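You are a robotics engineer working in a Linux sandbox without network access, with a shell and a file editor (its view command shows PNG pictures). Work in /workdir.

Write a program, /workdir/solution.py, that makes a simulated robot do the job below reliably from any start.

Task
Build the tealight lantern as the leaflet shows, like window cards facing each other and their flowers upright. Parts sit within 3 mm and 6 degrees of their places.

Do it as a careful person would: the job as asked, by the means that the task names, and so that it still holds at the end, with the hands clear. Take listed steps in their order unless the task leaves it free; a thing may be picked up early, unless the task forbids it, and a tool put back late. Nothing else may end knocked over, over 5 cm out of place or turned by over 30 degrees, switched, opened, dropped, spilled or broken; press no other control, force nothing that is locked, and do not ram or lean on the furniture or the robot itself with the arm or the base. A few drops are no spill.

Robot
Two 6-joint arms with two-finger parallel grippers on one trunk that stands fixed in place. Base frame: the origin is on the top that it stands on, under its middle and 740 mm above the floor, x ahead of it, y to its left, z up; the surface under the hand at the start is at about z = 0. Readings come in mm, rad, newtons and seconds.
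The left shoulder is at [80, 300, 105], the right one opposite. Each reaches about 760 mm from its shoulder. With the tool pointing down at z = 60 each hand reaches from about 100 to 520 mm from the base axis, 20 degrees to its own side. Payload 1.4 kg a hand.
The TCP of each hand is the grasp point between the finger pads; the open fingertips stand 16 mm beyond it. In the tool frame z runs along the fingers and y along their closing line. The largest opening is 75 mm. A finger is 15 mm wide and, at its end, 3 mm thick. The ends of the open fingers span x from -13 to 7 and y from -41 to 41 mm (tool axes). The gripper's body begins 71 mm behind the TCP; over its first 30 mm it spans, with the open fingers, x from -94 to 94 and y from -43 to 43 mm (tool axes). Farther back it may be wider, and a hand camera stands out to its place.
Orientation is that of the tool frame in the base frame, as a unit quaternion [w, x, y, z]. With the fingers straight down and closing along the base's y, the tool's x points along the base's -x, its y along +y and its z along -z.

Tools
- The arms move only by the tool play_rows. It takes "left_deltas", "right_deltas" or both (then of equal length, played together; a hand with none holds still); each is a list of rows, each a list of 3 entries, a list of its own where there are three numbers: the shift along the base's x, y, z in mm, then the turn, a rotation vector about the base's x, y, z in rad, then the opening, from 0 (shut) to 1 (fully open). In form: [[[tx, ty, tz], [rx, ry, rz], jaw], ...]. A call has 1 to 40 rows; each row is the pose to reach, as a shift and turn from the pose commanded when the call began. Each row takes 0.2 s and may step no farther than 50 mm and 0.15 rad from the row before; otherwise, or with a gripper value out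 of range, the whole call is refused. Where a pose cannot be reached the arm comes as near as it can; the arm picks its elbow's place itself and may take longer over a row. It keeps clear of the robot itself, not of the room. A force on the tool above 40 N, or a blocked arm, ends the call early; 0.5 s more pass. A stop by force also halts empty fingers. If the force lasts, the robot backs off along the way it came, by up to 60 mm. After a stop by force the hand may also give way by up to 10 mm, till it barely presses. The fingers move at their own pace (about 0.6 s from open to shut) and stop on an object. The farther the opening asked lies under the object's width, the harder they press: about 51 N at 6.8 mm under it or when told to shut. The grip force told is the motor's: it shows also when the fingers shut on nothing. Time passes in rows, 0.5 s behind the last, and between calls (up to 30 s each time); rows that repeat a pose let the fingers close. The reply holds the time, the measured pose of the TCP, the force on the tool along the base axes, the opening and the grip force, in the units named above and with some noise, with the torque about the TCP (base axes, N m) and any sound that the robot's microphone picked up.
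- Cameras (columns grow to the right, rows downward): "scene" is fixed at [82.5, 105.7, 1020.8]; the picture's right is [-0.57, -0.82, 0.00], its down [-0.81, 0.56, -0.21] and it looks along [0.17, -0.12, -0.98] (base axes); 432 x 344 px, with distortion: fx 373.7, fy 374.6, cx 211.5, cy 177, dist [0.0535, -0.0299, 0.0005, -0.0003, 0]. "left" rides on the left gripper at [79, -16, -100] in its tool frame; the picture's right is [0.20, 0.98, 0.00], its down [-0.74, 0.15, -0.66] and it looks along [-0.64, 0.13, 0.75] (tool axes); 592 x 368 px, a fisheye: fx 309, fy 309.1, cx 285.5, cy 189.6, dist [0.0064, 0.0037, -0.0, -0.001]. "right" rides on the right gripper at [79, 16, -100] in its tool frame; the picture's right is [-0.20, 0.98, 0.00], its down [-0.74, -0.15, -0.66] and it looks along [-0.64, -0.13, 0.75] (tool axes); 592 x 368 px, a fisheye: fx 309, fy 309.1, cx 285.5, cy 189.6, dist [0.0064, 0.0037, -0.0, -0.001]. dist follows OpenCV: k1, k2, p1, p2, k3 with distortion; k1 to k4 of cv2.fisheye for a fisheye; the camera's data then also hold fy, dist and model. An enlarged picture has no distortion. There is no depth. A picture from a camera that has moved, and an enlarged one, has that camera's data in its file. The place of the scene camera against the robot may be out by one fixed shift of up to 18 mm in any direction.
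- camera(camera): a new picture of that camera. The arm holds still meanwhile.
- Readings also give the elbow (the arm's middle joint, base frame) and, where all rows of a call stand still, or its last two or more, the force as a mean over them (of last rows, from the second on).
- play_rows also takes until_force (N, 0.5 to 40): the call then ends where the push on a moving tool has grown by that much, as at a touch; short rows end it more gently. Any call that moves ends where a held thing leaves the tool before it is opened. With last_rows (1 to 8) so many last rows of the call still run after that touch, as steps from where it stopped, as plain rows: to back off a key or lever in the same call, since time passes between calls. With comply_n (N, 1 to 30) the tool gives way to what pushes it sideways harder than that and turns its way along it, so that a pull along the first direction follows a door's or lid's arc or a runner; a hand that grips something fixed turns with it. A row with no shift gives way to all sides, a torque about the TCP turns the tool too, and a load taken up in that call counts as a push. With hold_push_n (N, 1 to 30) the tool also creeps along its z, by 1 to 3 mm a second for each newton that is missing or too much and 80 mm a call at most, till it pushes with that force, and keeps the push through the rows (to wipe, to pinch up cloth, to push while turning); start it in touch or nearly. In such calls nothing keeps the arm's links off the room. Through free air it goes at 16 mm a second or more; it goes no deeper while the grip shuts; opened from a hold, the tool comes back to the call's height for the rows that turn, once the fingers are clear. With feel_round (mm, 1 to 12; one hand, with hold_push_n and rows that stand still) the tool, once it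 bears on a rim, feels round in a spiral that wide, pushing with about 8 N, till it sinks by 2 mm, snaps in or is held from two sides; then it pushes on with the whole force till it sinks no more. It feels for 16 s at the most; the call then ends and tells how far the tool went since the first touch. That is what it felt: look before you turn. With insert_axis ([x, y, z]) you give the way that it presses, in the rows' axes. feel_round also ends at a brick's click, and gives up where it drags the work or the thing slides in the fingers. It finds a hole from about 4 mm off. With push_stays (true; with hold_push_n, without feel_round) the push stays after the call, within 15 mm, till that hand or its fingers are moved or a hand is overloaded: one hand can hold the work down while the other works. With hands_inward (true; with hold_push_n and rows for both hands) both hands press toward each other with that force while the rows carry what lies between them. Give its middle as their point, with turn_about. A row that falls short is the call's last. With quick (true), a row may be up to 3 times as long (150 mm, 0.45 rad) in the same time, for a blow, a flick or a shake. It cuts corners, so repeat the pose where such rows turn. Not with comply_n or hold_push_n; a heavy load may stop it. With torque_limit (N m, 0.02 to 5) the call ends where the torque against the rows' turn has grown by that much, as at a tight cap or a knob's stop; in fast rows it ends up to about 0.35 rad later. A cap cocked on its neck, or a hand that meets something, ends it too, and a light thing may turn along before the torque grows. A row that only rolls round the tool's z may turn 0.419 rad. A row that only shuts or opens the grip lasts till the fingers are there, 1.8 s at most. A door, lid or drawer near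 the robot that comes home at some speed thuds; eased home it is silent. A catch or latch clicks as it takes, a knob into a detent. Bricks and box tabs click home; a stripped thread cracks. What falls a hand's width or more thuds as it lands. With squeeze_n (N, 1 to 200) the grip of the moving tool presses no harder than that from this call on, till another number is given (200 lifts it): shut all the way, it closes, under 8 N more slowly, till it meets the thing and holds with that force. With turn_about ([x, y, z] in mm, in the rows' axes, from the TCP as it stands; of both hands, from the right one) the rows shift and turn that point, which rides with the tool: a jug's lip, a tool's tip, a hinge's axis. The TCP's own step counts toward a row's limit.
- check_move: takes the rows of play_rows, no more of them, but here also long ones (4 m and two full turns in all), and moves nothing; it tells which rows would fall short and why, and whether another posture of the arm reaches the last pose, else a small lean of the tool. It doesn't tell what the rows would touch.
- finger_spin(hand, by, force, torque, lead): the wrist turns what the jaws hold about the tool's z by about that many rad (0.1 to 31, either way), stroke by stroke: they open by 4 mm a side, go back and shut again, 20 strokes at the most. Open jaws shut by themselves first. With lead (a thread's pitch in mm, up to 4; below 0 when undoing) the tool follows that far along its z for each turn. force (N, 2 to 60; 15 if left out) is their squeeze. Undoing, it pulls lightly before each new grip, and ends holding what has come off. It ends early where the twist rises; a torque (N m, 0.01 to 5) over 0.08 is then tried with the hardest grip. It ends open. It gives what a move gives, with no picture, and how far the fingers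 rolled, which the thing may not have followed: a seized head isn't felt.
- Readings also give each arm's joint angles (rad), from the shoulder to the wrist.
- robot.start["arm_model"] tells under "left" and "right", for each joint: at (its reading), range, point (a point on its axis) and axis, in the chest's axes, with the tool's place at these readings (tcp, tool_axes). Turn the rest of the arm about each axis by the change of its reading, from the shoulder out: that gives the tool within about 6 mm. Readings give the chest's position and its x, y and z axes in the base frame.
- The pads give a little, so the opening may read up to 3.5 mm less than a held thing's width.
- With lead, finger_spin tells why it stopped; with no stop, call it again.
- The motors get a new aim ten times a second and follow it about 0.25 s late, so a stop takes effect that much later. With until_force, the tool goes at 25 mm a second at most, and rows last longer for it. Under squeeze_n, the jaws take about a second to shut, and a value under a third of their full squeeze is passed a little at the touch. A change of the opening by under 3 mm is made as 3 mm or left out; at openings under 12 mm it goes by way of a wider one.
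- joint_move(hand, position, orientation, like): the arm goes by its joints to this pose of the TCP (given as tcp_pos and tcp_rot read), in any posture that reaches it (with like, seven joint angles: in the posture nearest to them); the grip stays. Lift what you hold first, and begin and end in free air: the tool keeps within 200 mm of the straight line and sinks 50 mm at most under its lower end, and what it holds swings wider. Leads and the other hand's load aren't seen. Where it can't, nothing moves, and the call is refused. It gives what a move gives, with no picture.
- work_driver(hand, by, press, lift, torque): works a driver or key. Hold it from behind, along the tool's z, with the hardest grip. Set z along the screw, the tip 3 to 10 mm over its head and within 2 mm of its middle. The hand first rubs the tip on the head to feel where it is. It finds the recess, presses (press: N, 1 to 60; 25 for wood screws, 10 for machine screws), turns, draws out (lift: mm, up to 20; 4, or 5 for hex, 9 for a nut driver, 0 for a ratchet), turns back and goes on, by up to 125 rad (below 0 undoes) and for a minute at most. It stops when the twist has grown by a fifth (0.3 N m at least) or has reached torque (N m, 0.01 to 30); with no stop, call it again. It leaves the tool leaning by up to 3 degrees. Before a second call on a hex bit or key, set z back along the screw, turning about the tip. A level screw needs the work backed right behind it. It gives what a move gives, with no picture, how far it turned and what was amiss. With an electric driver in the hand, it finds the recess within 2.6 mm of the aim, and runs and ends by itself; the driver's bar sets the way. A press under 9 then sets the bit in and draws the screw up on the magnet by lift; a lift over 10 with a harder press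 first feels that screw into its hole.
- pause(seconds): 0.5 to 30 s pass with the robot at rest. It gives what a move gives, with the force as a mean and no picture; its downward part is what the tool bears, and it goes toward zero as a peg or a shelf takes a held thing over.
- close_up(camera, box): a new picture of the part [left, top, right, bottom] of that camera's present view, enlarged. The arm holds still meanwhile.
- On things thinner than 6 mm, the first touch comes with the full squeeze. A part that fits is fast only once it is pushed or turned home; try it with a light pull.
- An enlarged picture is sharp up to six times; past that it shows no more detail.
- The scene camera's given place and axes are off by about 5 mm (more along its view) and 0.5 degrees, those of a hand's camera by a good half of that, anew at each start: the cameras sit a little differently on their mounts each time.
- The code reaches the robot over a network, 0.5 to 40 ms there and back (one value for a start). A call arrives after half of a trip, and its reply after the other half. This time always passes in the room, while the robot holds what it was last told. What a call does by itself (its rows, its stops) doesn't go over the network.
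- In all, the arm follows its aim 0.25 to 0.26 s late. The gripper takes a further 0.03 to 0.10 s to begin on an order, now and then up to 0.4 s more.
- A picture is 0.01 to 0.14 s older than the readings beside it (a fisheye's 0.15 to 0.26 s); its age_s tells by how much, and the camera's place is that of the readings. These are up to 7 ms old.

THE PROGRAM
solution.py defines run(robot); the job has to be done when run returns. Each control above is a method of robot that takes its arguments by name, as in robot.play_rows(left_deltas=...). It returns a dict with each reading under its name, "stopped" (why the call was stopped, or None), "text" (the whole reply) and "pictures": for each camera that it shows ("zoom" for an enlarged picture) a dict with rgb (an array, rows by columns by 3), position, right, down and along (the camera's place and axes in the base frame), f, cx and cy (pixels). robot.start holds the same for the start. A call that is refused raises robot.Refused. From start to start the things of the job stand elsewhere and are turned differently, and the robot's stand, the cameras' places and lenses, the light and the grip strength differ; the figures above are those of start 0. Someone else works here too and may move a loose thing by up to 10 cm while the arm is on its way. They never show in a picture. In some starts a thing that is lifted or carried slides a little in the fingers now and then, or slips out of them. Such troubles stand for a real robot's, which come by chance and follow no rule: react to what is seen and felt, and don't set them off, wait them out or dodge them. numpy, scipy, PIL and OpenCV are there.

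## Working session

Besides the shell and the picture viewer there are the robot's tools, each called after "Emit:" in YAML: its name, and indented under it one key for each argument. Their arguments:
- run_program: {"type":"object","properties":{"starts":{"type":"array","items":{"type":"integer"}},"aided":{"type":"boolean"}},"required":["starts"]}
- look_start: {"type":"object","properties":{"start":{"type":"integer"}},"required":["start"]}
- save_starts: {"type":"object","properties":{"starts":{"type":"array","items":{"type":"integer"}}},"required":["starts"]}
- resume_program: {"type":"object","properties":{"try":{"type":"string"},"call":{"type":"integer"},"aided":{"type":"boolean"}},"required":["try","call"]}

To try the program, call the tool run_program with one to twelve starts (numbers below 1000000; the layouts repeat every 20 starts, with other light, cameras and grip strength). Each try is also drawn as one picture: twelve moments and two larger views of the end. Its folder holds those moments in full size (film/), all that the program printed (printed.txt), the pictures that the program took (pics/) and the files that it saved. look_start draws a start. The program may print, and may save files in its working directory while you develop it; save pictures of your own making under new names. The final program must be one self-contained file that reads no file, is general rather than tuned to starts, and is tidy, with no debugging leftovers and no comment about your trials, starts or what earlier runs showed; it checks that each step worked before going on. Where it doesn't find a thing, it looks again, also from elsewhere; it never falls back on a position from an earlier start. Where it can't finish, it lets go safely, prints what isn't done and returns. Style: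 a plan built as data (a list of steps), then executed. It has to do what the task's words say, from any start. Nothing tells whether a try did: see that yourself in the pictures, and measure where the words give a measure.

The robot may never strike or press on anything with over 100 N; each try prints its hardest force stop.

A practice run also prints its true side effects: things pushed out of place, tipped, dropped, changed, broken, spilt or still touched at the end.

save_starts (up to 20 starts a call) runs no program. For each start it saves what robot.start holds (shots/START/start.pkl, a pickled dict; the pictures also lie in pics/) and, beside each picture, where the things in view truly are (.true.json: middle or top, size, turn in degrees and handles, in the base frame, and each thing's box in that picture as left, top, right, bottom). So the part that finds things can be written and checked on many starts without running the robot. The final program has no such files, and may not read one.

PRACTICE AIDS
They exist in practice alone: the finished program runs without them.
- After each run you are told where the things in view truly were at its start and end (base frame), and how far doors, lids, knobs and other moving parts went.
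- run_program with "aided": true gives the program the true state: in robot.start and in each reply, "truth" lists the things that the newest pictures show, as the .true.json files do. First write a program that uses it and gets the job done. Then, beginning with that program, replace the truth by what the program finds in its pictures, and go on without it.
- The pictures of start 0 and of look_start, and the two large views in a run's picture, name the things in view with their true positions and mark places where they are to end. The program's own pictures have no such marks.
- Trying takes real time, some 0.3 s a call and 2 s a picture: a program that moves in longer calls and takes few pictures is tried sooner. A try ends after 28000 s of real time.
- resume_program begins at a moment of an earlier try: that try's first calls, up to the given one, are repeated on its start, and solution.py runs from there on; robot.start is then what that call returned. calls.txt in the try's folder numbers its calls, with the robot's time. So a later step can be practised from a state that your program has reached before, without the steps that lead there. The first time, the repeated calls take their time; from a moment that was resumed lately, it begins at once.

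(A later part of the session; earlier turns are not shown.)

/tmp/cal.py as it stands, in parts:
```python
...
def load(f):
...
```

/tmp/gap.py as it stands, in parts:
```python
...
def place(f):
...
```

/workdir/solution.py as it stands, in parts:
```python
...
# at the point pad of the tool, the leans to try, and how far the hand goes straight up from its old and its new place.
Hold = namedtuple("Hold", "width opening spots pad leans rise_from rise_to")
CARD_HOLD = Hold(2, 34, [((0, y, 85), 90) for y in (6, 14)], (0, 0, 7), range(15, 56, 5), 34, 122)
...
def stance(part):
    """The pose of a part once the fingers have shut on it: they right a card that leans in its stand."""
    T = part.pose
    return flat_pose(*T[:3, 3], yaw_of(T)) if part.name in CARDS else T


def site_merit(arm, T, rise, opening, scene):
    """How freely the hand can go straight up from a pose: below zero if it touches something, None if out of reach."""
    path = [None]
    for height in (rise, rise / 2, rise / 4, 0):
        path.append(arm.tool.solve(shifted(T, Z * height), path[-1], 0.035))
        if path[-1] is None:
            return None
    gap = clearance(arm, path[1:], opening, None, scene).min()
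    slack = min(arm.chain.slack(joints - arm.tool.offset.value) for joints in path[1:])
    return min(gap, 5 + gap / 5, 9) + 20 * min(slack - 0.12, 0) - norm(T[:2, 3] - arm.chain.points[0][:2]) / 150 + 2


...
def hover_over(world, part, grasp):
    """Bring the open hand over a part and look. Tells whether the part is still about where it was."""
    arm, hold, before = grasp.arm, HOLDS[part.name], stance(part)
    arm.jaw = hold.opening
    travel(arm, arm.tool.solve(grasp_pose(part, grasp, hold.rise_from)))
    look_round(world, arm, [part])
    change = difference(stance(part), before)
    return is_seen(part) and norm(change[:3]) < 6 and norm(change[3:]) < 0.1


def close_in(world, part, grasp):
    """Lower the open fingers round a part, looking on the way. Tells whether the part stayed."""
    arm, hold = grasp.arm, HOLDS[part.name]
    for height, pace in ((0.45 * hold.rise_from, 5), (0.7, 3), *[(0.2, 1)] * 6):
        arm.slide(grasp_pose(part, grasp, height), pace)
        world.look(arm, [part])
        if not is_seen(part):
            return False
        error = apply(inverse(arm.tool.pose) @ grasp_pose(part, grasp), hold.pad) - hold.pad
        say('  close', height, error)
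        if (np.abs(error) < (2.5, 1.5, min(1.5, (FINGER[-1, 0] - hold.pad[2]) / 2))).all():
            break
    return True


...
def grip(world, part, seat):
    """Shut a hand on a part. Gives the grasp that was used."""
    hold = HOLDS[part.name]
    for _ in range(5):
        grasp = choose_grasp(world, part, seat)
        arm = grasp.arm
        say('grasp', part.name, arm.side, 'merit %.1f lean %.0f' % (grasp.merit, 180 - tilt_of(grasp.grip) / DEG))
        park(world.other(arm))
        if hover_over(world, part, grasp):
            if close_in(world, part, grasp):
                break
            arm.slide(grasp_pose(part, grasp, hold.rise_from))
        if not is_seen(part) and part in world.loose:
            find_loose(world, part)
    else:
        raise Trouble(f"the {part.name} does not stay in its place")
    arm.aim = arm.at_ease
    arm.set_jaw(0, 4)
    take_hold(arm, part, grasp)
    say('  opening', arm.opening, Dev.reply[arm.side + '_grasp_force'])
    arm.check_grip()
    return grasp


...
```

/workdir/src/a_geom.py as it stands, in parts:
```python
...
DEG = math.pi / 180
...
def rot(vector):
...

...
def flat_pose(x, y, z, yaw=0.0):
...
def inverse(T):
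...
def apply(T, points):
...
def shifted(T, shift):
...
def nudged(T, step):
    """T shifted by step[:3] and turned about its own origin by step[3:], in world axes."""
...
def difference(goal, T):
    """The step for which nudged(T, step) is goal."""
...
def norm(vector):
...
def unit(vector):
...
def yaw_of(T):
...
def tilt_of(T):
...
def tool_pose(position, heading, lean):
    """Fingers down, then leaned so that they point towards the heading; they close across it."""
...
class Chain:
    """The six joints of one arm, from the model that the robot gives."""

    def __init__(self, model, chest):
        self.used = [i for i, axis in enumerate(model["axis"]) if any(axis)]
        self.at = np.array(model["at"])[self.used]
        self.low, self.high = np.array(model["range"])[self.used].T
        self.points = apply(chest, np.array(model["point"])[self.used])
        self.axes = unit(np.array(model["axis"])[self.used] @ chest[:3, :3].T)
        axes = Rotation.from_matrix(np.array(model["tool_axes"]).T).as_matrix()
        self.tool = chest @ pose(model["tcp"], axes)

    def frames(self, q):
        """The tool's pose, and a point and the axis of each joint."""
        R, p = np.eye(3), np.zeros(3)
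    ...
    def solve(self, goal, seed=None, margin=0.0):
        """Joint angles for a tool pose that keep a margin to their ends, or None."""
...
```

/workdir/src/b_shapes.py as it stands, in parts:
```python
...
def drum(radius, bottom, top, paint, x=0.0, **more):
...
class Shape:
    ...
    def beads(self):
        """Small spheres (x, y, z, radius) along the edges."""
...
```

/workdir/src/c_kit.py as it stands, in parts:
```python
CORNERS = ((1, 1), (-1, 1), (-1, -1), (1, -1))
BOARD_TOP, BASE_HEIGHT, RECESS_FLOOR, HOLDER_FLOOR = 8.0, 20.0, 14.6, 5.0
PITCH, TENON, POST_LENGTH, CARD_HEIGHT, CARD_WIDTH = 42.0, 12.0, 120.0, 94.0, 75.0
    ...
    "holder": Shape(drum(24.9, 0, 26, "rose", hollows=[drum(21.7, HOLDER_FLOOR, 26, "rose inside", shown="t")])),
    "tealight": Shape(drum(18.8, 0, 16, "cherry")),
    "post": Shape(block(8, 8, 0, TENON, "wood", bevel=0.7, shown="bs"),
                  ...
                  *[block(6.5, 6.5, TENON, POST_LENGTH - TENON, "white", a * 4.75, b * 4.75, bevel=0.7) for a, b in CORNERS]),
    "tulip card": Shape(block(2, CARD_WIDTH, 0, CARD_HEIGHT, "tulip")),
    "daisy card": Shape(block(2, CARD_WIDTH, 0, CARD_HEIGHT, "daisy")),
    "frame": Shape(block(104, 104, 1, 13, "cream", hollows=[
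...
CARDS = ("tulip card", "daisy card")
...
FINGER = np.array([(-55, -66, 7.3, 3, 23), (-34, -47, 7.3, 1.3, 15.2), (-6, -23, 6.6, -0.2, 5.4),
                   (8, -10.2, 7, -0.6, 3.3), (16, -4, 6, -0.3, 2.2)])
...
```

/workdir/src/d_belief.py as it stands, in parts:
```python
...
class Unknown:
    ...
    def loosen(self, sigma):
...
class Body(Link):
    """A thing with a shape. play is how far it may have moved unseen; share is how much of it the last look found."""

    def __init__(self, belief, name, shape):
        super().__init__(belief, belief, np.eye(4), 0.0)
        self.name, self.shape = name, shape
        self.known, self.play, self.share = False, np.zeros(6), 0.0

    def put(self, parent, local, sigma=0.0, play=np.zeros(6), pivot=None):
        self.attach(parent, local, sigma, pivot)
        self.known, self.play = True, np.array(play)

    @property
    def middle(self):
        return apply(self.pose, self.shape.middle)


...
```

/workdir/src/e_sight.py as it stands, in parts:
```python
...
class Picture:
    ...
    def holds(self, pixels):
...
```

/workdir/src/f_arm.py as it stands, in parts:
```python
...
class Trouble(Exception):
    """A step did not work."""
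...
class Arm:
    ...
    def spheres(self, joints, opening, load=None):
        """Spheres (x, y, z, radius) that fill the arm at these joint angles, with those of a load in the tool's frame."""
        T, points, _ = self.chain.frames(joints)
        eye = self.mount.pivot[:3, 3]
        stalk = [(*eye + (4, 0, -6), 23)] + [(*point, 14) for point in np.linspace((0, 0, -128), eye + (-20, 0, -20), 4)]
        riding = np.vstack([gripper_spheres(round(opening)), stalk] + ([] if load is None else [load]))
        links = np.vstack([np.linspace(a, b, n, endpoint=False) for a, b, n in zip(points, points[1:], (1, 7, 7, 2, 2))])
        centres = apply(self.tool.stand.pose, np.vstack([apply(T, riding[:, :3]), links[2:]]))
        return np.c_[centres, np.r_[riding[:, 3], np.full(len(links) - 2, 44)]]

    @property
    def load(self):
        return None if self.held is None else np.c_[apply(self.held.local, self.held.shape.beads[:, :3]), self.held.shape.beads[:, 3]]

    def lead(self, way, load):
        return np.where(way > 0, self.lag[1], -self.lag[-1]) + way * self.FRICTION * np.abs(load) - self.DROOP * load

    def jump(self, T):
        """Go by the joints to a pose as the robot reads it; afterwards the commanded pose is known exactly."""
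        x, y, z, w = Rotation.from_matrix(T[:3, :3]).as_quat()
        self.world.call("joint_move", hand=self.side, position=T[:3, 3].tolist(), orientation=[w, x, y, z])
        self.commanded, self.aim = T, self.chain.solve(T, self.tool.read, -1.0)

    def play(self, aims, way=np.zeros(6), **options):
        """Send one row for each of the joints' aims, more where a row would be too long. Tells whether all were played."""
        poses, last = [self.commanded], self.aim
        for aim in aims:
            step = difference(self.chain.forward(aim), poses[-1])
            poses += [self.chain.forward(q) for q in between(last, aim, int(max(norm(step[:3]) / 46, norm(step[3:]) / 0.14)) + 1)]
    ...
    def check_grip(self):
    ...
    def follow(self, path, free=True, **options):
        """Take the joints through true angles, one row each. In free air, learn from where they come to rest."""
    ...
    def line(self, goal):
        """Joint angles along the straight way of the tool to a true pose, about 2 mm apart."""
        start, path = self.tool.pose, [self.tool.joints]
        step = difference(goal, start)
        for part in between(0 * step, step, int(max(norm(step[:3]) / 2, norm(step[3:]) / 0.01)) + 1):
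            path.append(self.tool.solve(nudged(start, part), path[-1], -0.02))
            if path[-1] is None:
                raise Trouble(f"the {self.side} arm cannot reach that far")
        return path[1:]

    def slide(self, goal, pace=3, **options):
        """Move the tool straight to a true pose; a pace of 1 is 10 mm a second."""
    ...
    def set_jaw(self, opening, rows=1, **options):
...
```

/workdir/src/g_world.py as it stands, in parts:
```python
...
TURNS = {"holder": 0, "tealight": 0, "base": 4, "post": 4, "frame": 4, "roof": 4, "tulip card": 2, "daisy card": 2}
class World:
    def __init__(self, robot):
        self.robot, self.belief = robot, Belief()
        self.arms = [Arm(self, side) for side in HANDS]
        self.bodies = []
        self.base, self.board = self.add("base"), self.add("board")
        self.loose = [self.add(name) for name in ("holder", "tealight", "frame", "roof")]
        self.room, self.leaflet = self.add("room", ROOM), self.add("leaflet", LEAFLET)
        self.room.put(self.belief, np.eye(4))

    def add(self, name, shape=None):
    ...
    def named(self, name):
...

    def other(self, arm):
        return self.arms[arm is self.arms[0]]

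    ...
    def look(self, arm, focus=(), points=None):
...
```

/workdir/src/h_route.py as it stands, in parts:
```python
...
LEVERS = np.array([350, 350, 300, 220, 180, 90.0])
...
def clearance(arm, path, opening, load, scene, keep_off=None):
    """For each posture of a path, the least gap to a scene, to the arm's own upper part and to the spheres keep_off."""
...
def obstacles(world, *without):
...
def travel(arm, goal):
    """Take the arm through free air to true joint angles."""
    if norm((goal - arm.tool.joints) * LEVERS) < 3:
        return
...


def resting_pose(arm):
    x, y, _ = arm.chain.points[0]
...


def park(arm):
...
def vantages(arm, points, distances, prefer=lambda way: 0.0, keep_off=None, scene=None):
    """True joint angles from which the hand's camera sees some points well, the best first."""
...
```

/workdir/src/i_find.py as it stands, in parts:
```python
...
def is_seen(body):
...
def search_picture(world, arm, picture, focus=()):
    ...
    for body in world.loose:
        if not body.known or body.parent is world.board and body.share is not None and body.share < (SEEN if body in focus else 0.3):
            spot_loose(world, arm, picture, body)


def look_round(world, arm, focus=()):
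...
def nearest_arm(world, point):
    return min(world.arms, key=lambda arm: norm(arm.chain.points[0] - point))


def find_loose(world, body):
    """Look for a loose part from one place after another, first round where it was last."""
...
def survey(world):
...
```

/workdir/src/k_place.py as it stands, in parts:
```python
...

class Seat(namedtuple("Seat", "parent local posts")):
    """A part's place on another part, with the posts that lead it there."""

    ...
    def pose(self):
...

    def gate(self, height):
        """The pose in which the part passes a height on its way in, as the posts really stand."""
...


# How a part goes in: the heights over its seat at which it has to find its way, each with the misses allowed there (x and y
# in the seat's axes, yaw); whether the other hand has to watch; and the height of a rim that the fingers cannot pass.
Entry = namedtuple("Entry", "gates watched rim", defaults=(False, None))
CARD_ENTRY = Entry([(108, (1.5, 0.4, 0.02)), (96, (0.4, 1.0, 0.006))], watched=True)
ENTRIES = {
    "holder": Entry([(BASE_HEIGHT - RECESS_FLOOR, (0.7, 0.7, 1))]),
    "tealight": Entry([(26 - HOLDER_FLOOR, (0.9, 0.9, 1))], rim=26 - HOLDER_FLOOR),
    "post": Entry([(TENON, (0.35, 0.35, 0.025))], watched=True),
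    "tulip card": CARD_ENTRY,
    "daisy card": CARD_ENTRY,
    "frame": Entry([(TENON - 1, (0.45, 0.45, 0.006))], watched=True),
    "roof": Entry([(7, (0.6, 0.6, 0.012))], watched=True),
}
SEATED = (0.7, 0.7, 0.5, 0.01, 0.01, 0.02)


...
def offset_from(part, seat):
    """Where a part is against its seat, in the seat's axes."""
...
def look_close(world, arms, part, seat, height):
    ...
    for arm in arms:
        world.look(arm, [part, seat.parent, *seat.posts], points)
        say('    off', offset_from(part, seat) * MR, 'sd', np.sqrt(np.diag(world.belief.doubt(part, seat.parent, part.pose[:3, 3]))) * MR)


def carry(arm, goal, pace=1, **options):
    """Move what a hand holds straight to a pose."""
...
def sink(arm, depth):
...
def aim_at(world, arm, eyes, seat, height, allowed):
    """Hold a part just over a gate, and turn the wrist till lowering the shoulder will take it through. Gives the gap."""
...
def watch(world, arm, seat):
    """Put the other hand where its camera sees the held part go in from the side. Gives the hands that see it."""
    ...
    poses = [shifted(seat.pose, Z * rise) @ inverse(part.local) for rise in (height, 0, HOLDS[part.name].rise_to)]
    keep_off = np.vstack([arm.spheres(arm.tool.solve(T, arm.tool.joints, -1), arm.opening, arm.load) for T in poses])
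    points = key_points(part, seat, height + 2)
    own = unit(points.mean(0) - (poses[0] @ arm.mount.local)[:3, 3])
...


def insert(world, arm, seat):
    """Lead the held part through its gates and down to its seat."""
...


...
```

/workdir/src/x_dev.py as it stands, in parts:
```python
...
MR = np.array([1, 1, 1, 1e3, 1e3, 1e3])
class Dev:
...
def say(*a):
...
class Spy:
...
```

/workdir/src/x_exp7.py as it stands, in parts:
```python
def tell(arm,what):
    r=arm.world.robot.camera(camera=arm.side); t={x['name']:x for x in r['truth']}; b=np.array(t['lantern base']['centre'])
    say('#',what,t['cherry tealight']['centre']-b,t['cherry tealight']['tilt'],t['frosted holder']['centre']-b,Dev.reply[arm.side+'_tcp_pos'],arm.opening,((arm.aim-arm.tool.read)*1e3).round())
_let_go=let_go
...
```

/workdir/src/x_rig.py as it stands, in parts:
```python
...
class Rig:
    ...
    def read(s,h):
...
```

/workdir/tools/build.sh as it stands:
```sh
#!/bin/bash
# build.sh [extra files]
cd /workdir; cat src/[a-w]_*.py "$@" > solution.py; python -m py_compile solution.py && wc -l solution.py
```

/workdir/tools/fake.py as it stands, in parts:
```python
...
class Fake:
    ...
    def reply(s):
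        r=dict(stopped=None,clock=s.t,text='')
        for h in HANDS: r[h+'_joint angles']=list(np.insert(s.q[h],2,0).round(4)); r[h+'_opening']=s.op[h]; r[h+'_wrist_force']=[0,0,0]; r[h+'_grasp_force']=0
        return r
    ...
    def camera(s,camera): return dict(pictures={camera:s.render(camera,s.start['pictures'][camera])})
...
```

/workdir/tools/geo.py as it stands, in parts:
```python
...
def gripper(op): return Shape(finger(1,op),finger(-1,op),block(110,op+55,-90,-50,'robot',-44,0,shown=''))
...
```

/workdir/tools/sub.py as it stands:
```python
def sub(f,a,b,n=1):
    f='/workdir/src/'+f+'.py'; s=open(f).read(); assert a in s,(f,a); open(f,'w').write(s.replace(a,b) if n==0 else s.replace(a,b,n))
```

```bash
cd /workdir && cp -r src /tmp/src_013 && python - <<'E'
import json,glob
print(sorted({t['tilt'] for f in glob.glob('shots/*/pics/*.true.json') for t in json.load(open(f))['things'] if 'card' in t['name']}))
B={}
for f in glob.glob('shots/*/pics/*.true.json'):
    for t in json.load(open(f))['things']:
        if t['name']=='lantern base': B[int(f.split('/')[1])]=(*map(int,t['centre'][:2]),int(t['yaw']+90))
print(sorted(B.items()))
exec(open('tools/sub.py').read())
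sub('a_geom','''        self.tool = chest @ pose(model["tcp"], axes)
''','''        self.tool = chest @ pose(model["tcp"], axes)
        upper_arm, forearm = unit(np.diff(self.points[1:4], axis=0))
        self.low[2] = self.at[2] - math.acos(upper_arm @ forearm) + self.LEAST_BEND
''')
sub('a_geom','''from the model that the robot gives."""

''','''from the model that the robot gives. The elbow is never stretched quite straight."""

    LEAST_BEND = 0.2

''')
sub('c_kit','8.0, 20.0, 14.6, 5.0','8.0, 20.0, 15.0, 5.0')
sub('c_kit','drum(18.8, 0, 16','drum(19, 0, 16')
sub('d_belief','''    """A thing with a shape. play is how far it may have moved unseen; share is how much of it the last look found."""
''','''    """A thing with a shape.

    play is how far it may have moved unseen, share how much of it the last look found, home where it was taken from."""
''')
sub('d_belief','self.known, self.play, self.share = False, np.zeros(6), 0.0','self.known, self.play, self.share, self.home = False, np.zeros(6), 0.0, None')
sub('f_arm','''        """Joint angles along the straight way of the tool to a true pose, about 2 mm apart."""''','''        """Joint angles along the straight way of the tool to a true pose, about 2 mm apart, as far as the arm reaches."""''')
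sub('f_arm','''            path.append(self.tool.solve(nudged(start, part), path[-1], -0.02))
            if path[-1] is None:
                raise Trouble(f"the {self.side} arm cannot reach that far")
''','''            joints = self.tool.solve(nudged(start, part), path[-1], -0.1)
            if joints is None:
                break
            path.append(joints)
''')
sub('g_world','''        self.loose = [self.add(name) for name in ("holder", "tealight", "frame", "roof")]
''','''        self.movable = [self.base] + [self.add(name) for name in ("holder", "tealight", "frame", "roof")]
''')
sub('g_world','''    def other(self, arm):''','''    @property
    def loose(self):
        """The parts that lie about with nothing on them, so that someone else may move them."""
        return [body for body in self.movable if not body.known
                or body.parent is self.board and all(other.parent is not body for other in self.bodies if other.known)]

    @property
    def carrier(self):
        return next((arm for arm in self.arms if arm.held), None)

    def other(self, arm):''')
sub('h_route','''    if norm((goal - arm.tool.joints) * LEVERS) < 3:''','''    if goal is None:
        raise Trouble(f"the {arm.side} arm cannot reach that far")
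    if norm((goal - arm.tool.joints) * LEVERS) < 3:''')
sub('h_route','''def resting_pose(arm):''','''def rise_clear(arm):
    """Lift a hand straight up till it is clear of everything, with what it holds."""
    path = [arm.tool.joints] + arm.line(shifted(arm.tool.pose, Z * 130))[2::3]
    gaps = clearance(arm, path, arm.opening, arm.load, obstacles(arm.world))
    arm.follow(path[1:np.argmax(np.minimum(gaps, 8)) + 1], free=False)


def resting_pose(arm):''')
sub('i_find','''        if not body.known or body.parent is world.board and body.share is not None and''','''        if not body.known or body.share is not None and''')
sub('i_find','''    return min(world.arms, key=lambda arm: norm(arm.chain.points[0] - point))''','''    return min((arm for arm in world.arms if not arm.held), key=lambda arm: norm(arm.chain.points[0] - point))''')
E
cat > src/j_pick.py <<'E'

# ---------------------------------------------------------------- picking a part up

# How a part is held: its width, the opening beforehand, the points on it (each with the tool's heading) that come to lie
# at the point pad of the tool, the leans to try, and how far the hand goes straight up from its old and its new place.
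Hold = namedtuple("Hold", "width opening spots pad leans rise_from rise_to")
CARD_HOLD = Hold(2, 34, [((0, y, 85), 90) for y in (6, 14)], (0, 0, 7), range(15, 56, 5), 34, 122)
HOLDS = {
    "holder": Hold(50, 70, [((0, 0, 17), 0)], (0, 0, 8), (0, 10, 20, 30), 70, 45),
    "tealight": Hold(37.5, 56, [((0, 0, 14), 0)], (1, 0, 14), (0, 10, 20, 30), 70, 45),
    "post": Hold(16, 38, [((0, 0, 97), 0)], (-1, 0, 5), range(15, 41, 5), 46, 44),
    "tulip card": CARD_HOLD,
    "daisy card": CARD_HOLD,
    "frame": Hold(21, 42, [((0, y, 8), 0) for y in (-41.5, 41.5)], (0.5, 0, 10), range(0, 36, 5), 70, 35),
    "roof": Hold(22, 50, [((0, 0, 49), 0)], (0, 0, 9), range(10, 41, 5), 55, 35),
}
Grasp = namedtuple("Grasp", "merit part arm grip turn_from turn_to")


def like_turns(part):
    count = TURNS[part.name] or 18
    return [flat_pose(0, 0, 0, 2 * math.pi * i / count) for i in range(count)]


def stance(part):
    """The pose of a part once the fingers have shut on it: they right a card that leans in its stand."""
    T = part.pose
    return flat_pose(*T[:3, 3], yaw_of(T)) if part.name in CARDS else T


def site_merit(arm, T, rise, opening, scene):
    """How freely the hand can go straight up from a pose: below zero if it touches something, None if out of reach."""
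    path = [None]
    for height in (rise, rise / 2, rise / 4, 0):
        path.append(arm.tool.solve(shifted(T, Z * height), path[-1], 0.035))
        if path[-1] is None:
            return None
    gap = clearance(arm, path[1:], opening, None, scene).min()
    slack = min(arm.chain.slack(joints - arm.tool.offset.value) for joints in path[1:])
    return min(gap, 5 + gap / 5, 9) + 20 * min(slack - 0.12, 0) - norm(T[:2, 3] - arm.chain.points[0][:2]) / 150 + 2


def best_turn(arm, part, place, grip, rise, opening, scene):
    merits = [(site_merit(arm, place @ turn @ grip, rise, opening, scene), turn) for turn in like_turns(part)]
    return max((entry for entry in merits if entry[0] is not None), key=lambda entry: entry[0], default=(None, None))


def grasps(world, part, seat):
    """The arms and grips that suit both the place where a part is and the place where it goes."""
    hold, distance = HOLDS[part.name], norm((seat.pose - part.pose)[:2, 3])
    scene = obstacles(world, part, world.board, part.parent)
    scene_there = obstacles(world, part, world.board, world.base, seat.parent)
    headings = range(0, 90, 15) if part.name == "roof" else [0]
    for arm, (spot, heading), extra, lean in itertools.product(world.arms, hold.spots, headings, hold.leans):
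        grip = tool_pose(spot, (heading + extra) * DEG, lean * DEG) @ pose(-np.array(hold.pad))
        there, turn_to = best_turn(arm, part, seat.pose, grip, hold.rise_to, hold.width + 12, scene_there)
        if there is not None:
            here, turn_from = best_turn(arm, part, stance(part), grip, hold.rise_from, hold.opening, scene)
            if here is not None:
                yield Grasp(here + there + min(here, there) - lean / 8 - distance / 20, part, arm, grip, turn_from, turn_to)


def choose_grasp(world, parts, seat):
    found = [grasp for part in parts for grasp in grasps(world, part, seat)]
    if not found:
        raise Trouble(f"the {parts[0].name} is out of reach")
    return max(found, key=lambda grasp: grasp.merit)


def grasp_pose(grasp, height=0.0):
    return shifted(stance(grasp.part) @ grasp.turn_from @ grasp.grip, Z * height)


def hover_over(world, grasp):
    """Bring the open hand over a part and look. Tells whether the part is still about where it was."""
    arm, part, hold, before = grasp.arm, grasp.part, HOLDS[grasp.part.name], stance(grasp.part)
    arm.jaw = hold.opening
    travel(arm, arm.tool.solve(grasp_pose(grasp, hold.rise_from)))
    look_round(world, arm, [part])
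    change = difference(stance(part), before)
    return is_seen(part) and norm(change[:3]) < 6 and norm(change[3:]) < 0.1


def close_in(world, grasp):
    """Lower the open fingers round a part, looking on the way. Tells whether the part stayed."""
    arm, part, hold = grasp.arm, grasp.part, HOLDS[grasp.part.name]
    for height, pace in ((0.45 * hold.rise_from, 5), (0.7, 3), *[(0.2, 1)] * 6):
        arm.slide(grasp_pose(grasp, height), pace)
        world.look(arm, [part])
        if not is_seen(part):
            return False
        error = apply(inverse(arm.tool.pose) @ grasp_pose(grasp), hold.pad) - hold.pad
        say('  close', height, error)
        if (np.abs(error) < (2.5, 1.5, min(1.5, (FINGER[-1, 0] - hold.pad[2]) / 2))).all():
            break
    return True


def reach_for(world, parts, seat):
    """Put the open fingers round one of some like parts. Gives the grasp."""
    for _ in range(5):
        grasp = choose_grasp(world, parts, seat)
        say('grasp', grasp.part.name, grasp.arm.side, 'merit %.1f lean %.0f' % (grasp.merit, 180 - tilt_of(grasp.grip) / DEG))
        park(world.other(grasp.arm))
        if hover_over(world, grasp):
            if close_in(world, grasp):
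                return grasp
            grasp.arm.slide(grasp_pose(grasp, HOLDS[grasp.part.name].rise_from))
        if not is_seen(grasp.part) and grasp.part in world.loose:
            find_loose(world, grasp.part)
    raise Trouble(f"the {parts[0].name} does not stay in its place")


def take_hold(grasp):
    """Note that a part now rides in the fingers, which square it between them. Its axes become those of its seat."""
    arm, part = grasp.arm, grasp.part
    pad = pose(HOLDS[part.name].pad)
    off = difference(inverse(arm.tool.pose @ pad) @ grasp_pose(grasp) @ pad, np.eye(4)) * (1, 0, 1, 0, 1, 0)
    local = pad @ nudged(np.eye(4), off) @ inverse(grasp.turn_to @ grasp.grip @ pad)
    part.put(arm.tool, local, (0.8, 0.5, 0.8, 0.02, 0.03, 0.02), (2, 0.3, 2, 0.015, 0.04, 0.015), pad)
    arm.held = part


def pick_up(world, parts, seat):
    """Take one of some like parts with a grip that suits its seat, and lift it. Gives the arm."""
    grasp = reach_for(world, parts, seat)
    arm, part, hold = grasp.arm, grasp.part, HOLDS[grasp.part.name]
    part.home = Seat(part.parent, part.local)
    arm.aim = arm.at_ease
    arm.set_jaw(0, 4)
    take_hold(grasp)
    say('  opening', arm.opening, Dev.reply[arm.side + '_grasp_force'])
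    arm.check_grip()
    arm.slide(shifted(arm.tool.pose, Z * (hold.rise_from if part.home.parent is world.board else hold.rise_to)), 2)
    world.look(arm, [part])
    say('  held', part.error.value * MR, arm.opening, part.share)
    return arm

E
```

```text
[1]
[(0, (260, -57, -1)), (1, (315, 76, 0)), (2, (326, -50, 0)), (3, (270, 75, 0)), (4, (261, 39, 0)), (5, (315, -58, 1)), (6, (316, 54, -1)), (7, (314, 21, 1)), (8, (264, 42, -2)), (9, (266, -37, 0)), (10, (312, 110, 1)), (11, (313, 100, -2)), (12, (268, 47, 0)), (13, (309, -96, 0)), (14, (307, -49, -1)), (15, (274, -44, 0)), (16, (272, 46, 0)), (17, (261, 35, 1)), (18, (260, -33, 1)), (19, (310, -66, 0))]
```

```bash
cd /workdir && python - <<'E'
exec(open('tools/sub.py').read())
sub('k_place','class Seat(namedtuple("Seat", "parent local posts")):','class Seat(namedtuple("Seat", "parent local posts", defaults=[()])):')
sub('k_place','''# in the seat's axes, yaw); whether the other hand has to watch; and the height of a rim that the fingers cannot pass.
Entry = namedtuple("Entry", "gates watched rim", defaults=(False, None))
CARD_ENTRY = Entry([(108, (1.5, 0.4, 0.02)), (96, (0.4, 1.0, 0.006))], watched=True)
ENTRIES = {
    "holder": Entry([(BASE_HEIGHT - RECESS_FLOOR, (0.7, 0.7, 1))]),
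    "tealight": Entry([(26 - HOLDER_FLOOR, (0.9, 0.9, 1))], rim=26 - HOLDER_FLOOR),
    "post": Entry([(TENON, (0.35, 0.35, 0.025))], watched=True),
    "tulip card": CARD_ENTRY,
    "daisy card": CARD_ENTRY,
    "frame": Entry([(TENON - 1, (0.45, 0.45, 0.006))], watched=True),
    "roof": Entry([(7, (0.6, 0.6, 0.012))], watched=True),
}
SEATED = (0.7, 0.7, 0.5, 0.01, 0.01, 0.02)
''','''# in the seat's axes, yaw); its play in the seat; and the height of a rim that the fingers cannot pass.
Entry = namedtuple("Entry", "gates play rim", defaults=[None])
SNUG, ROOMY = (0.7, 0.7, 0.5, 0.01, 0.01, 0.02), (1.3, 1.3, 0.2, 0.004, 0.004, 0)
CARD_ENTRY = Entry([(108, (1.5, 0.4, 0.02)), (96, (0.4, 1.0, 0.006))], SNUG)
ENTRIES = {
    "holder": Entry([(3, (0.7, 0.7, 1))], ROOMY),
    "tealight": Entry([(26 - HOLDER_FLOOR, (0.9, 0.9, 1))], ROOMY, rim=26 - HOLDER_FLOOR),
    "post": Entry([(TENON, (0.35, 0.35, 0.025))], SNUG),
    "tulip card": CARD_ENTRY,
    "daisy card": CARD_ENTRY,
    "frame": Entry([(TENON - 1, (0.45, 0.45, 0.006))], SNUG),
    "roof": Entry([(7, (0.6, 0.6, 0.012))], SNUG),
}
''')
sub('k_place','world.look(arm, [part, seat.parent, *seat.posts], points)','world.look(arm, [part, part.parent, seat.parent, *seat.posts], points)')
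sub('k_place','''    keep_off = np.vstack([arm.spheres(arm.tool.solve(T, arm.tool.joints, -1), arm.opening, arm.load) for T in poses])
''','''    postures = [arm.tool.joints] + [arm.tool.solve(T, arm.tool.joints, -1) for T in poses]
    keep_off = np.vstack([arm.spheres(joints, arm.opening, arm.load) for joints in postures if joints is not None])
''')
s=open('src/k_place.py').read(); s=s[:s.index('def insert(')]
s+='''def pass_gates(world, arm, seat):
    """Lead the held part through its gates. Gives the hands that watched."""
    part, entry, eyes = arm.held, ENTRIES[arm.held.name], [arm]
    for height, allowed in entry.gates:
        for attempt in range(5):
            if len(eyes) == 1 and (entry.play is SNUG or attempt > 1):
                eyes = watch(world, arm, seat)
            if attempt or not 2 < offset_from(part, seat)[2] - height < 7.5:
                carry(arm, seat.gate(height + 5), 2)
            gap = aim_at(world, arm, eyes, seat, height, np.multiply(allowed, 0.7 if attempt else 1))
            sink(arm, gap + 5)
            look_close(world, [arm], part, seat, height)
            say('  sunk', height - offset_from(part, seat)[2], Dev.reply[arm.side + '_wrist_force'])
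            if offset_from(part, seat)[2] < height - 1.5:
                break
        else:
            raise Trouble(f"the {part.name} does not go in")
    return eyes


def lower_home(world, arm, seat):
    """Lower the held part from its last gate till it sits, or till the fingers are at the rim."""
    part, entry = arm.held, ENTRIES[arm.held.name]
    if entry.rim:
        lowest = entry.rim + 1 - apply(inverse(part.local), arm.gripper.shape.corners)[:, 2].min()
        sink(arm, aim_at(world, arm, [arm], seat, lowest, np.array(entry.gates[-1][1])))
        return
    for press in (2, 5, 9):
        if offset_from(part, seat)[2] < 1.2:
            break
        carry(arm, shifted(seat.pose, -press * Z), 1 if entry.gates[-1][0] < 30 else 2, free=False)
        look_close(world, [arm], part, seat, 0)
    say('  down', offset_from(part, seat) * MR, Dev.reply[arm.side + '_wrist_force'])
    if offset_from(part, seat)[2] > 2.5:
        raise Trouble(f"the {part.name} does not go home")


def let_go(arm):
    """Open the fingers and lift them off. Over a rim they open just enough, and shut again so as not to catch in it."""
    part, hold = arm.held, HOLDS[arm.held.name]
    arm.held, part.known = None, False
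    arm.play([arm.at_ease] * 2)
    for more in (3, -4) if ENTRIES[part.name].rim else (12,):
        arm.set_jaw(hold.width + more, 2)
    arm.slide(shifted(arm.tool.pose, Z * min(hold.rise_from, hold.rise_to)), 3)


def put_in(world, arm, seat):
    """Take the held part to a seat, lead it in and let go. Gives the hands that watched."""
    part, hold = arm.held, HOLDS[arm.held.name]
    for _ in range(3):
        travel(arm, arm.tool.solve(shifted(seat.pose, Z * hold.rise_to) @ inverse(part.local), margin=-0.03))
        look_close(world, [arm], part, seat, ENTRIES[part.name].gates[0][0])
        say('  held', part.error.value * MR, arm.opening, part.share)
        if seat.parent not in world.loose or is_seen(seat.parent):
            break
        find_loose(world, seat.parent)
        park(world.other(arm))
    eyes = pass_gates(world, arm, seat)
    lower_home(world, arm, seat)
    say('  held', part.error.value * MR, arm.opening, part.share)
    let_go(arm)
    return eyes

'''
open('src/k_place.py','w').write(s)
E
cat > src/l_steps.py <<'E'

# ---------------------------------------------------------------- steps that check themselves

TOLERANCE = 3.0


def views_of(world, part, eyes):
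    """Hands whose cameras see a part: first those that do now, then one that goes to other places."""
    yield eyes
    points, ways = apply(part.pose, part.shape.beads[:, :3]), [Z]
    for _ in range(2):
        arm = nearest_arm(world, points.mean(0))
        park(world.other(arm))
        for joints in vantages(arm, points, (200, 280), lambda way: -0.5 * way @ ways[-1])[:1]:
            travel(arm, joints)
            ways.append(unit(points.mean(0) - arm.camera.pose[:3, 3]))
            world.look(arm)
            yield [arm]


def sits_in(world, part, seat, eyes):
    """Whether a part is seen to sit in a seat."""
    play = ENTRIES[part.name].play
    for arms in views_of(world, part, eyes):
        part.put(seat.parent, seat.local, play, play)
        seat.parent.error.loosen(seat.parent.play * (play is ROOMY))
        look_close(world, arms, part, seat, 0)
        offset = offset_from(part, seat)
        say('done', part.name, offset * MR, part.share)
        if is_seen(part) and norm(offset[:3]) < TOLERANCE + 0.5 * (play is ROOMY) and norm(offset[3:]) < 5 * DEG:
            return True
    return False


def trace(world, part, seat, eyes):
    """Find a part that is not in its seat: askew on it, back where it came from, or elsewhere on the table."""
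    askew = np.array([3, 3, 4, 0.05, 0.05, 0.05])
    part.put(seat.parent, shifted(seat.local, 4 * Z), askew, askew / 3)
    look_close(world, world.arms, part, seat, 0)
    if is_seen(part) or part.home.parent is world.board and sits_in(world, part, part.home, eyes):
        return
    if part not in world.movable:
        part.known = False
        raise Trouble(f"a {part.name} has fallen over")
    find_loose(world, part)


def fit_part(world, name, seat):
    """Put a part in its seat, trying again till it is seen there."""
    parts, trouble = [part for part in world.named(name) if part.parent is world.board], None
    for _ in range(5):
        try:
            arm = world.carrier or pick_up(world, parts, seat)
            parts = [arm.held]
            eyes = put_in(world, arm, seat)
        except Slipped:
            say('  ! slipped')
            eyes, parts = [world.carrier], [world.carrier.held]
            let_go(world.carrier)
        except Trouble as setback:
            say('  ! setback', setback)
            trouble = setback
            for arm in world.arms:
                rise_clear(arm)
            continue
        if sits_in(world, parts[0], seat, eyes):
            return
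        trace(world, parts[0], seat, eyes)
    raise trouble or Trouble(f"the {name} does not stay in its place")


def stroke(world, arm, part, seat):
    """Draw a part towards the middle of its seat with the fingertips, which come down on its top at a slant."""
    way, T = unit((seat.pose - part.pose)[:3, 3] * (1, 1, 0)), arm.tool.pose
    arm.jaw = 13
    tips = np.r_[apply(T, (1, 0, FINGER[-1, 0]))[:2], apply(T, arm.gripper.shape.corners)[:, 2].min()]
    start = shifted(T, apply(part.pose, Z * part.shape.high[2]) - tips + 1.5 * Z - 3 * way)
    for shift, pace in [(12 * Z, 4)] + [(count * (1.2 * way - 0.5 * Z), 1) for count in range(11)]:
        arm.slide(shifted(start, shift), pace, free=False)
        for body in (part, part.parent):
            body.error.loosen(np.array([0.7, 0.7, 0, 0, 0, 0]))
        look_close(world, [arm], part, seat, 0)
        tell(arm, part, seat, way, shifted(start, shift))
        if (seat.pose - part.pose)[:3, 3] @ way < 0.7:
            break
    arm.play([arm.at_ease] * 2)
    arm.slide(shifted(arm.tool.pose, 45 * Z))
    for body in (part, part.parent):
        body.error.loosen(np.array([0.7, 0.7, 0, 0, 0, 0]))
    look_close(world, [arm], part, seat, 0)
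    tell(arm, part, seat, way, start)


def centre_part(world, name, seat):
    """Bring a part that has come to lie far out in a roomy seat nearer to its middle."""
    part = world.named(name)[0]
    arm = min(world.arms, key=lambda arm: norm(arm.tool.pose[:3, 3] - part.middle))
    for _ in range(3):
        if norm(offset_from(part, seat)[:2]) > TOLERANCE - 1:
            stroke(world, arm, part, seat)

E
cat > src/m_plan.py <<'E'

# ---------------------------------------------------------------- the plan

Step = namedtuple("Step", "action part on place")
PLAN = [
    Step(fit_part, "holder", "base", flat_pose(0, 0, RECESS_FLOOR)),
    Step(fit_part, "tealight", "holder", flat_pose(0, 0, HOLDER_FLOOR)),
    Step(centre_part, "tealight", "base", flat_pose(0, 0, RECESS_FLOOR + HOLDER_FLOOR)),
    *[Step(fit_part, "post", "base", flat_pose(a * PITCH, b * PITCH, BASE_HEIGHT - TENON)) for a in (1, -1) for b in (1, -1)],
    *[Step(fit_part, "tulip card", "base", flat_pose(a * PITCH, 0, BASE_HEIGHT)) for a in (1, -1)],
    *[Step(fit_part, "daisy card", "base", flat_pose(0, b * PITCH, BASE_HEIGHT, math.pi / 2)) for b in (1, -1)],
    Step(fit_part, "frame", "base", flat_pose(0, 0, BASE_HEIGHT + POST_LENGTH - 2 * TENON)),
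    Step(fit_part, "roof", "frame", flat_pose(0, 0, 5.5)),
]


def carry_out(world, step):
    parent = world.named(step.on)[0]
    place = (parent.pose @ step.place)[:2, 3]
    posts = [post for post in world.named("post") if post.parent is parent and norm(post.pose[:2, 3] - place) < 1.5 * PITCH]
    step.action(world, step.part, Seat(parent, step.place, posts))
E
cat > src/x_exp8.py <<'E'
def tell(arm,part,seat,way,goal):
    t={x['name']:np.array(x['centre']) for x in Dev.last.get('truth',[])}; w=arm.world
    B=np.array([way,np.cross(Z,way),Z]).T
    tr=[((t[k]-t['lantern base'])@B)[:2].round(1) for k in('cherry tealight','frosted holder') if k in t and 'lantern base' in t]
    say('  stroke lag',((goal-arm.tool.pose)[:3,3]@B).round(1),'tea',((part.pose-w.base.pose)[:3,3]@B)[:2].round(1),'hol',((part.parent.pose-w.base.pose)[:3,3]@B)[:2].round(1),'true',*tr,Dev.reply[arm.side+'_wrist_force'],'%.2f'%(part.share or 0))
def run(robot):
    world=World(Spy(robot))
    try:
        survey(world)
        for step in PLAN[:2]: carry_out(world,step)
        part=world.named('tealight')[0]; arm=min(world.arms,key=lambda arm:norm(arm.tool.pose[:3,3]-part.middle)); seat=Seat(world.base,PLAN[2].place)
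        for k in range(3):
            o=offset_from(part,seat)[:3]*(1,1,0); say('target',k,o)
            stroke(world,arm,part,seat if norm(o)>2 else Seat(world.base,shifted(seat.local,rot(Z*2.3)@unit(o)*3)))
    except Exception: say(traceback.format_exc())
E
tools/build.sh src/x_dev.py src/x_exp8.py; export OMP_NUM_THREADS=1 OPENBLAS_NUM_THREADS=1; time python tools/fake.py 9 | grep -v -E 'look|off|pull|tap' | cut -c1-170 | head -50
```

```text
1741 solution.py
6 9s grasp holder right merit 16.0 lean 0
11 22s   close 31.5 [ 0.06  1.44 30.72]
13 24s   close 0.7 [0.26 0.36 0.29]
14 25s   opening 50 0
16 30s   held [-0.11  0.22  0.12 -1.94  0.87 -0.12] 50 0.9931628310138849
18 34s   held [-0.06  0.24  0.08 -1.59  1.48  4.89] 50 0.9910884787238357
20 37s   aim gap 5.7 [1.12 0.84 2.95] [ 12.69 -10.73]
22 38s   aim gap 5.6 [0.24 0.3  3.18] [10.68 -6.47]
24 40s   sunk 4.6008231812877725 [0, 0, 0]
24 40s   down [ -1.05  -1.17  -1.6  -21.96  16.33  -5.49] [0, 0, 0]
24 40s   held [-0.09  0.27  0.07 -1.09  1.25 11.04] 50 0.9939104139100853
28 44s done holder [ -1.49  -0.84  -0.32 -14.24   9.05   0.  ] 0.9790355397090071
28 44s grasp tealight right merit 15.8 lean 0
33 51s   close 31.5 [-1.34  0.43 30.99]
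35 53s   close 0.7 [ 0.95 -0.19  0.62]
36 55s   opening 37 0
38 59s   held [  0.22  -0.04  -0.34  -2.77   6.74 -10.95] 37 0.9590145726691477
40 62s   held [  0.    -0.07  -0.2   -2.72   2.39 -12.89] 37 0.9980089907570457
42 64s   aim gap 6.3 [0.6  0.64 2.32] [ 11.56 -10.85]
44 66s   sunk 4.264145612693564 [0, 0, 0]
45 66s   aim gap 7.0 [2.2  2.29 3.13] [ 39.26 -36.36]
47 67s   aim gap 3.8 [-0.05  0.09 -0.52] [ 9.9 -8.7]
48 69s   held [  0.1   -0.1   -0.29  -1.51  -0.05 -11.58] 37 0.9792912359694311
53 74s done tealight [0. 0. 0. 0. 0. 0.] 0.0349530225565471
57 78s done tealight [0. 0. 0. 0. 0. 0.] 0.04457909065234354
60 85s done tealight [0. 0. 0. 0. 0. 0.] 0.042438059425277216
63 85s done tealight [ 0.  0.  0. -0.  0.  0.] None
66 88s done tealight [ 0.  0.  0. -0.  0. -0.] 0.0
71 98s done tealight [ 0.  0.  0. -0.  0. -0.] 0.1135289889912734
81 112s grasp tealight right merit 4.0 lean 0
103 151s grasp tealight left merit -15.5 lean 30
110 171s grasp tealight left merit -15.5 lean 30
134 223s   ! setback the tealight is not to be seen
136 225s grasp tealight left merit -15.5 lean 30
157 270s grasp tealight right merit 2.9 lean 10
182 317s   ! setback the tealight is not to be seen
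184 319s grasp tealight right merit 2.9 lean 10
207 363s   ! setback the tealight is not to be seen
209 365s grasp tealight right merit 2.9 lean 10
230 405s grasp tealight right merit 2.8 lean 0
243 433s grasp tealight right merit 4.1 lean 10
255 452s grasp tealight right merit 3.9 lean 10
267 471s grasp tealight right merit 3.9 lean 10
279 490s   ! setback the tealight does not stay in its place
281 492s Traceback (most recent call last):
  File "/workdir/solution.py", line 1736, in run
    for step in PLAN[:2]: carry_out(world,step)
                          ~~~~~~~~~^^^^^^^^^^^^
  File "/workdir/solution.py", line 1666, in carry_out
    step.action(world, step.part, Seat(parent, step.place, posts))
real	7m7.853s
user	7m2.360s
sys	0m2.831s
```

Emit:
run_program:
  starts: [112,116,117,119]
  aided: true

```text
start 112: the program ran to its end; ended at 175 s after 122 calls; force stops 0; side effects: none; picture: runs/015_start112/film.png
truly, at the start (base frame, mm): lantern base middle [268.0, 47.0, 18.0], turned -90.0 degrees; frosted holder middle [416.0, 54.0, 21.0], turned -81.0 degrees; cherry tealight middle [390.0, -77.0, 17.0], turned 58.0 degrees; grooved post middle [229.0, 187.0, 70.0], turned -90.0 degrees; grooved post middle [309.0, 187.0, 70.0], turned -90.0 degrees; grooved post middle [308.0, -93.0, 70.0], turned -90.0 degrees; tulip window card middle [205.0, 302.0, 57.0], turned -90.0 degrees; tulip window card middle [203.0, -208.0, 57.0], turned -90.0 degrees; daisy window card middle [270.0, 302.0, 57.0], turned -90.0 degrees; daisy window card middle [268.0, -208.0, 57.0], turned -90.0 degrees; square frame middle [399.0, 271.0, 15.0], turned -90.0 degrees; lantern roof middle [391.0, -246.0, 39.0], turned -3.0 degrees; blue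 project board middle [303.0, 47.0, 11.0], turned -90.0 degrees; leaflet middle [580.0, 48.0, 133.0], turned -90.0 degrees; black project board middle [479.0, 50.0, -216.0], turned -90.0 degrees
truly, at the end (base frame, mm): lantern base middle [268.0, 47.0, 18.0], turned -90.0 degrees; frosted holder middle [269.0, 48.0, 36.0], turned 58.0 degrees; cherry tealight middle [267.0, 50.0, 36.0], turned -61.0 degrees; grooved post middle [229.0, 187.0, 70.0], turned -90.0 degrees; grooved post middle [309.0, 187.0, 70.0], turned -90.0 degrees; grooved post middle [228.0, -93.0, 70.0], turned -90.0 degrees; grooved post middle [308.0, -93.0, 70.0], turned -90.0 degrees; tulip window card middle [209.0, 302.0, 57.0], turned -90.0 degrees; tulip window card middle [207.0, -208.0, 57.0], turned -90.0 degrees; daisy window card middle [274.0, 302.0, 57.0], turned -90.0 degrees; daisy window card middle [272.0, -208.0, 57.0], turned -90.0 degrees; square frame middle [399.0, 271.0, 15.0], turned -90.0 degrees; lantern roof middle [391.0, -246.0, 39.0], turned -3.0 degrees; blue project board middle [303.0, 47.0, 11.0], turned -90.0 degrees; leaflet middle [580.0, 48.0, 133.0], turned -90.0 degrees; black project board middle [479.0, 50.0, -216.0], turned -90.0 degrees

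start 116: the program ran to its end; ended at 164 s after 125 calls; force stops 0; side effects: none; picture: runs/015_start116/film.png
truly, at the start (base frame, mm): lantern base middle [272.0, 46.0, 18.0], turned -90.0 degrees; frosted holder middle [384.0, 44.0, 21.0], turned 18.0 degrees; cherry tealight middle [367.0, -62.0, 17.0], turned 54.0 degrees; grooved post middle [313.0, 186.0, 70.0], turned -90.0 degrees; grooved post middle [231.0, -94.0, 70.0], turned -90.0 degrees; grooved post middle [311.0, -94.0, 70.0], turned -90.0 degrees; tulip window card middle [209.0, 301.0, 57.0], turned -90.0 degrees; tulip window card middle [206.0, -209.0, 57.0], turned -90.0 degrees; daisy window card middle [274.0, 301.0, 57.0], turned -90.0 degrees; daisy window card middle [271.0, -209.0, 57.0], turned -90.0 degrees; square frame middle [390.0, 292.0, 15.0], turned -117.0 degrees; lantern roof middle [386.0, -254.0, 39.0], turned 109.0 degrees; blue project board middle [307.0, 46.0, 11.0], turned -90.0 degrees; leaflet middle [584.0, 58.0, 133.0], turned -91.0 degrees; green project board middle [199.0, 50.0, -151.0], turned -90.0 degrees; black project board middle [479.0, 50.0, -216.0], turned -90.0 degrees
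truly, at the end (base frame, mm): lantern base middle [272.0, 46.0, 18.0], turned -90.0 degrees; frosted holder middle [271.0, 46.0, 36.0], turned -41.0 degrees; cherry tealight middle [271.0, 45.0, 36.0], turned 113.0 degrees; grooved post middle [233.0, 186.0, 70.0], turned -90.0 degrees; grooved post middle [313.0, 186.0, 70.0], turned -90.0 degrees; grooved post middle [231.0, -94.0, 70.0], turned -90.0 degrees; grooved post middle [311.0, -94.0, 70.0], turned -90.0 degrees; tulip window card middle [213.0, 301.0, 57.0], turned -90.0 degrees; tulip window card middle [211.0, -209.0, 57.0], turned -90.0 degrees; daisy window card middle [278.0, 301.0, 57.0], turned -90.0 degrees; daisy window card middle [276.0, -209.0, 57.0], turned -90.0 degrees; square frame middle [390.0, 292.0, 15.0], turned -117.0 degrees; lantern roof middle [386.0, -254.0, 39.0], turned 109.0 degrees; blue project board middle [307.0, 46.0, 11.0], turned -90.0 degrees; green project board middle [199.0, 50.0, -151.0], turned -90.0 degrees; leaflet middle [584.0, 58.0, 133.0], turned -91.0 degrees

start 117: the program ran to its end; ended at 11 s after 6 calls; force stops 0; side effects: none; picture: runs/015_start117/film.png
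truly, at the start (base frame, mm): lantern base middle [261.0, 35.0, 18.0], turned -89.0 degrees; frosted holder middle [371.0, -148.0, 21.0], turned 36.0 degrees; cherry tealight middle [373.0, -26.0, 17.0], turned 129.0 degrees; grooved post middle [220.0, 174.0, 70.0], turned -89.0 degrees; grooved post middle [300.0, 175.0, 70.0], turned -89.0 degrees; grooved post middle [222.0, -106.0, 70.0], turned -89.0 degrees; grooved post middle [302.0, -105.0, 70.0], turned -89.0 degrees; tulip window card middle [194.0, 289.0, 57.0], turned -89.0 degrees; tulip window card middle [199.0, -221.0, 57.0], turned -89.0 degrees; daisy window card middle [259.0, 290.0, 57.0], turned -89.0 degrees; daisy window card middle [264.0, -220.0, 57.0], turned -89.0 degrees; square frame middle [382.0, 366.0, 15.0], turned -37.0 degrees; lantern roof middle [425.0, -278.0, 39.0], turned -109.0 degrees; leaflet middle [577.0, 126.0, 133.0], turned -90.0 degrees; blue project board middle [296.0, 35.0, 11.0], turned -89.0 degrees
truly, at the end (base frame, mm): lantern base middle [261.0, 35.0, 18.0], turned -89.0 degrees; frosted holder middle [371.0, -148.0, 21.0], turned 36.0 degrees; cherry tealight middle [373.0, -26.0, 17.0], turned 129.0 degrees; grooved post middle [220.0, 174.0, 70.0], turned -89.0 degrees; grooved post middle [300.0, 175.0, 70.0], turned -89.0 degrees; grooved post middle [222.0, -106.0, 70.0], turned -89.0 degrees; grooved post middle [302.0, -105.0, 70.0], turned -89.0 degrees; tulip window card middle [194.0, 289.0, 57.0], turned -89.0 degrees; tulip window card middle [199.0, -221.0, 57.0], turned -89.0 degrees; daisy window card middle [259.0, 290.0, 57.0], turned -89.0 degrees; daisy window card middle [264.0, -220.0, 57.0], turned -89.0 degrees; square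 frame middle [382.0, 366.0, 15.0], turned -37.0 degrees; lantern roof middle [425.0, -278.0, 39.0], turned -109.0 degrees; blue project board middle [296.0, 35.0, 11.0], turned -89.0 degrees; leaflet middle [577.0, 126.0, 133.0], turned -90.0 degrees

start 119: the program ran to its end; ended at 141 s after 102 calls; force stops 0; side effects: none; picture: runs/015_start119/film.png
truly, at the start (base frame, mm): lantern base middle [310.0, -66.0, 18.0], turned -90.0 degrees; frosted holder middle [464.0, 25.0, 21.0], turned -84.0 degrees; cherry tealight middle [481.0, -77.0, 17.0], turned -116.0 degrees; grooved post middle [270.0, 74.0, 70.0], turned -90.0 degrees; grooved post middle [350.0, 74.0, 70.0], turned -90.0 degrees; grooved post middle [270.0, -206.0, 70.0], turned -90.0 degrees; grooved post middle [350.0, -206.0, 70.0], turned -90.0 degrees; tulip window card middle [246.0, 189.0, 57.0], turned -90.0 degrees; tulip window card middle [246.0, -321.0, 57.0], turned -90.0 degrees; daisy window card middle [311.0, 189.0, 57.0], turned -90.0 degrees; daisy window card middle [311.0, -321.0, 57.0], turned -90.0 degrees; square frame middle [404.0, 256.0, 15.0], turned 176.0 degrees; lantern roof middle [440.0, -380.0, 39.0], turned -45.0 degrees; blue project board middle [345.0, -66.0, 11.0], turned -90.0 degrees; leaflet middle [636.0, -98.0, 133.0], turned -89.0 degrees
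truly, at the end (base frame, mm): lantern base middle [310.0, -66.0, 18.0], turned -90.0 degrees; frosted holder middle [310.0, -66.0, 36.0], turned -124.0 degrees; cherry tealight middle [312.0, -66.0, 36.0], turned -57.0 degrees; grooved post middle [270.0, 74.0, 70.0], turned -90.0 degrees; grooved post middle [350.0, 74.0, 70.0], turned -90.0 degrees; grooved post middle [270.0, -206.0, 70.0], turned -90.0 degrees; grooved post middle [350.0, -206.0, 70.0], turned -90.0 degrees; tulip window card middle [248.0, 189.0, 57.0], turned -90.0 degrees; tulip window card middle [248.0, -321.0, 57.0], turned -90.0 degrees; daisy window card middle [314.0, 189.0, 57.0], turned -90.0 degrees; daisy window card middle [313.0, -321.0, 57.0], turned -90.0 degrees; square frame middle [404.0, 256.0, 15.0], turned 176.0 degrees; lantern roof middle [440.0, -380.0, 39.0], turned -45.0 degrees; blue project board middle [345.0, -66.0, 11.0], turned -90.0 degrees; leaflet middle [636.0, -98.0, 133.0], turned -89.0 degrees
```

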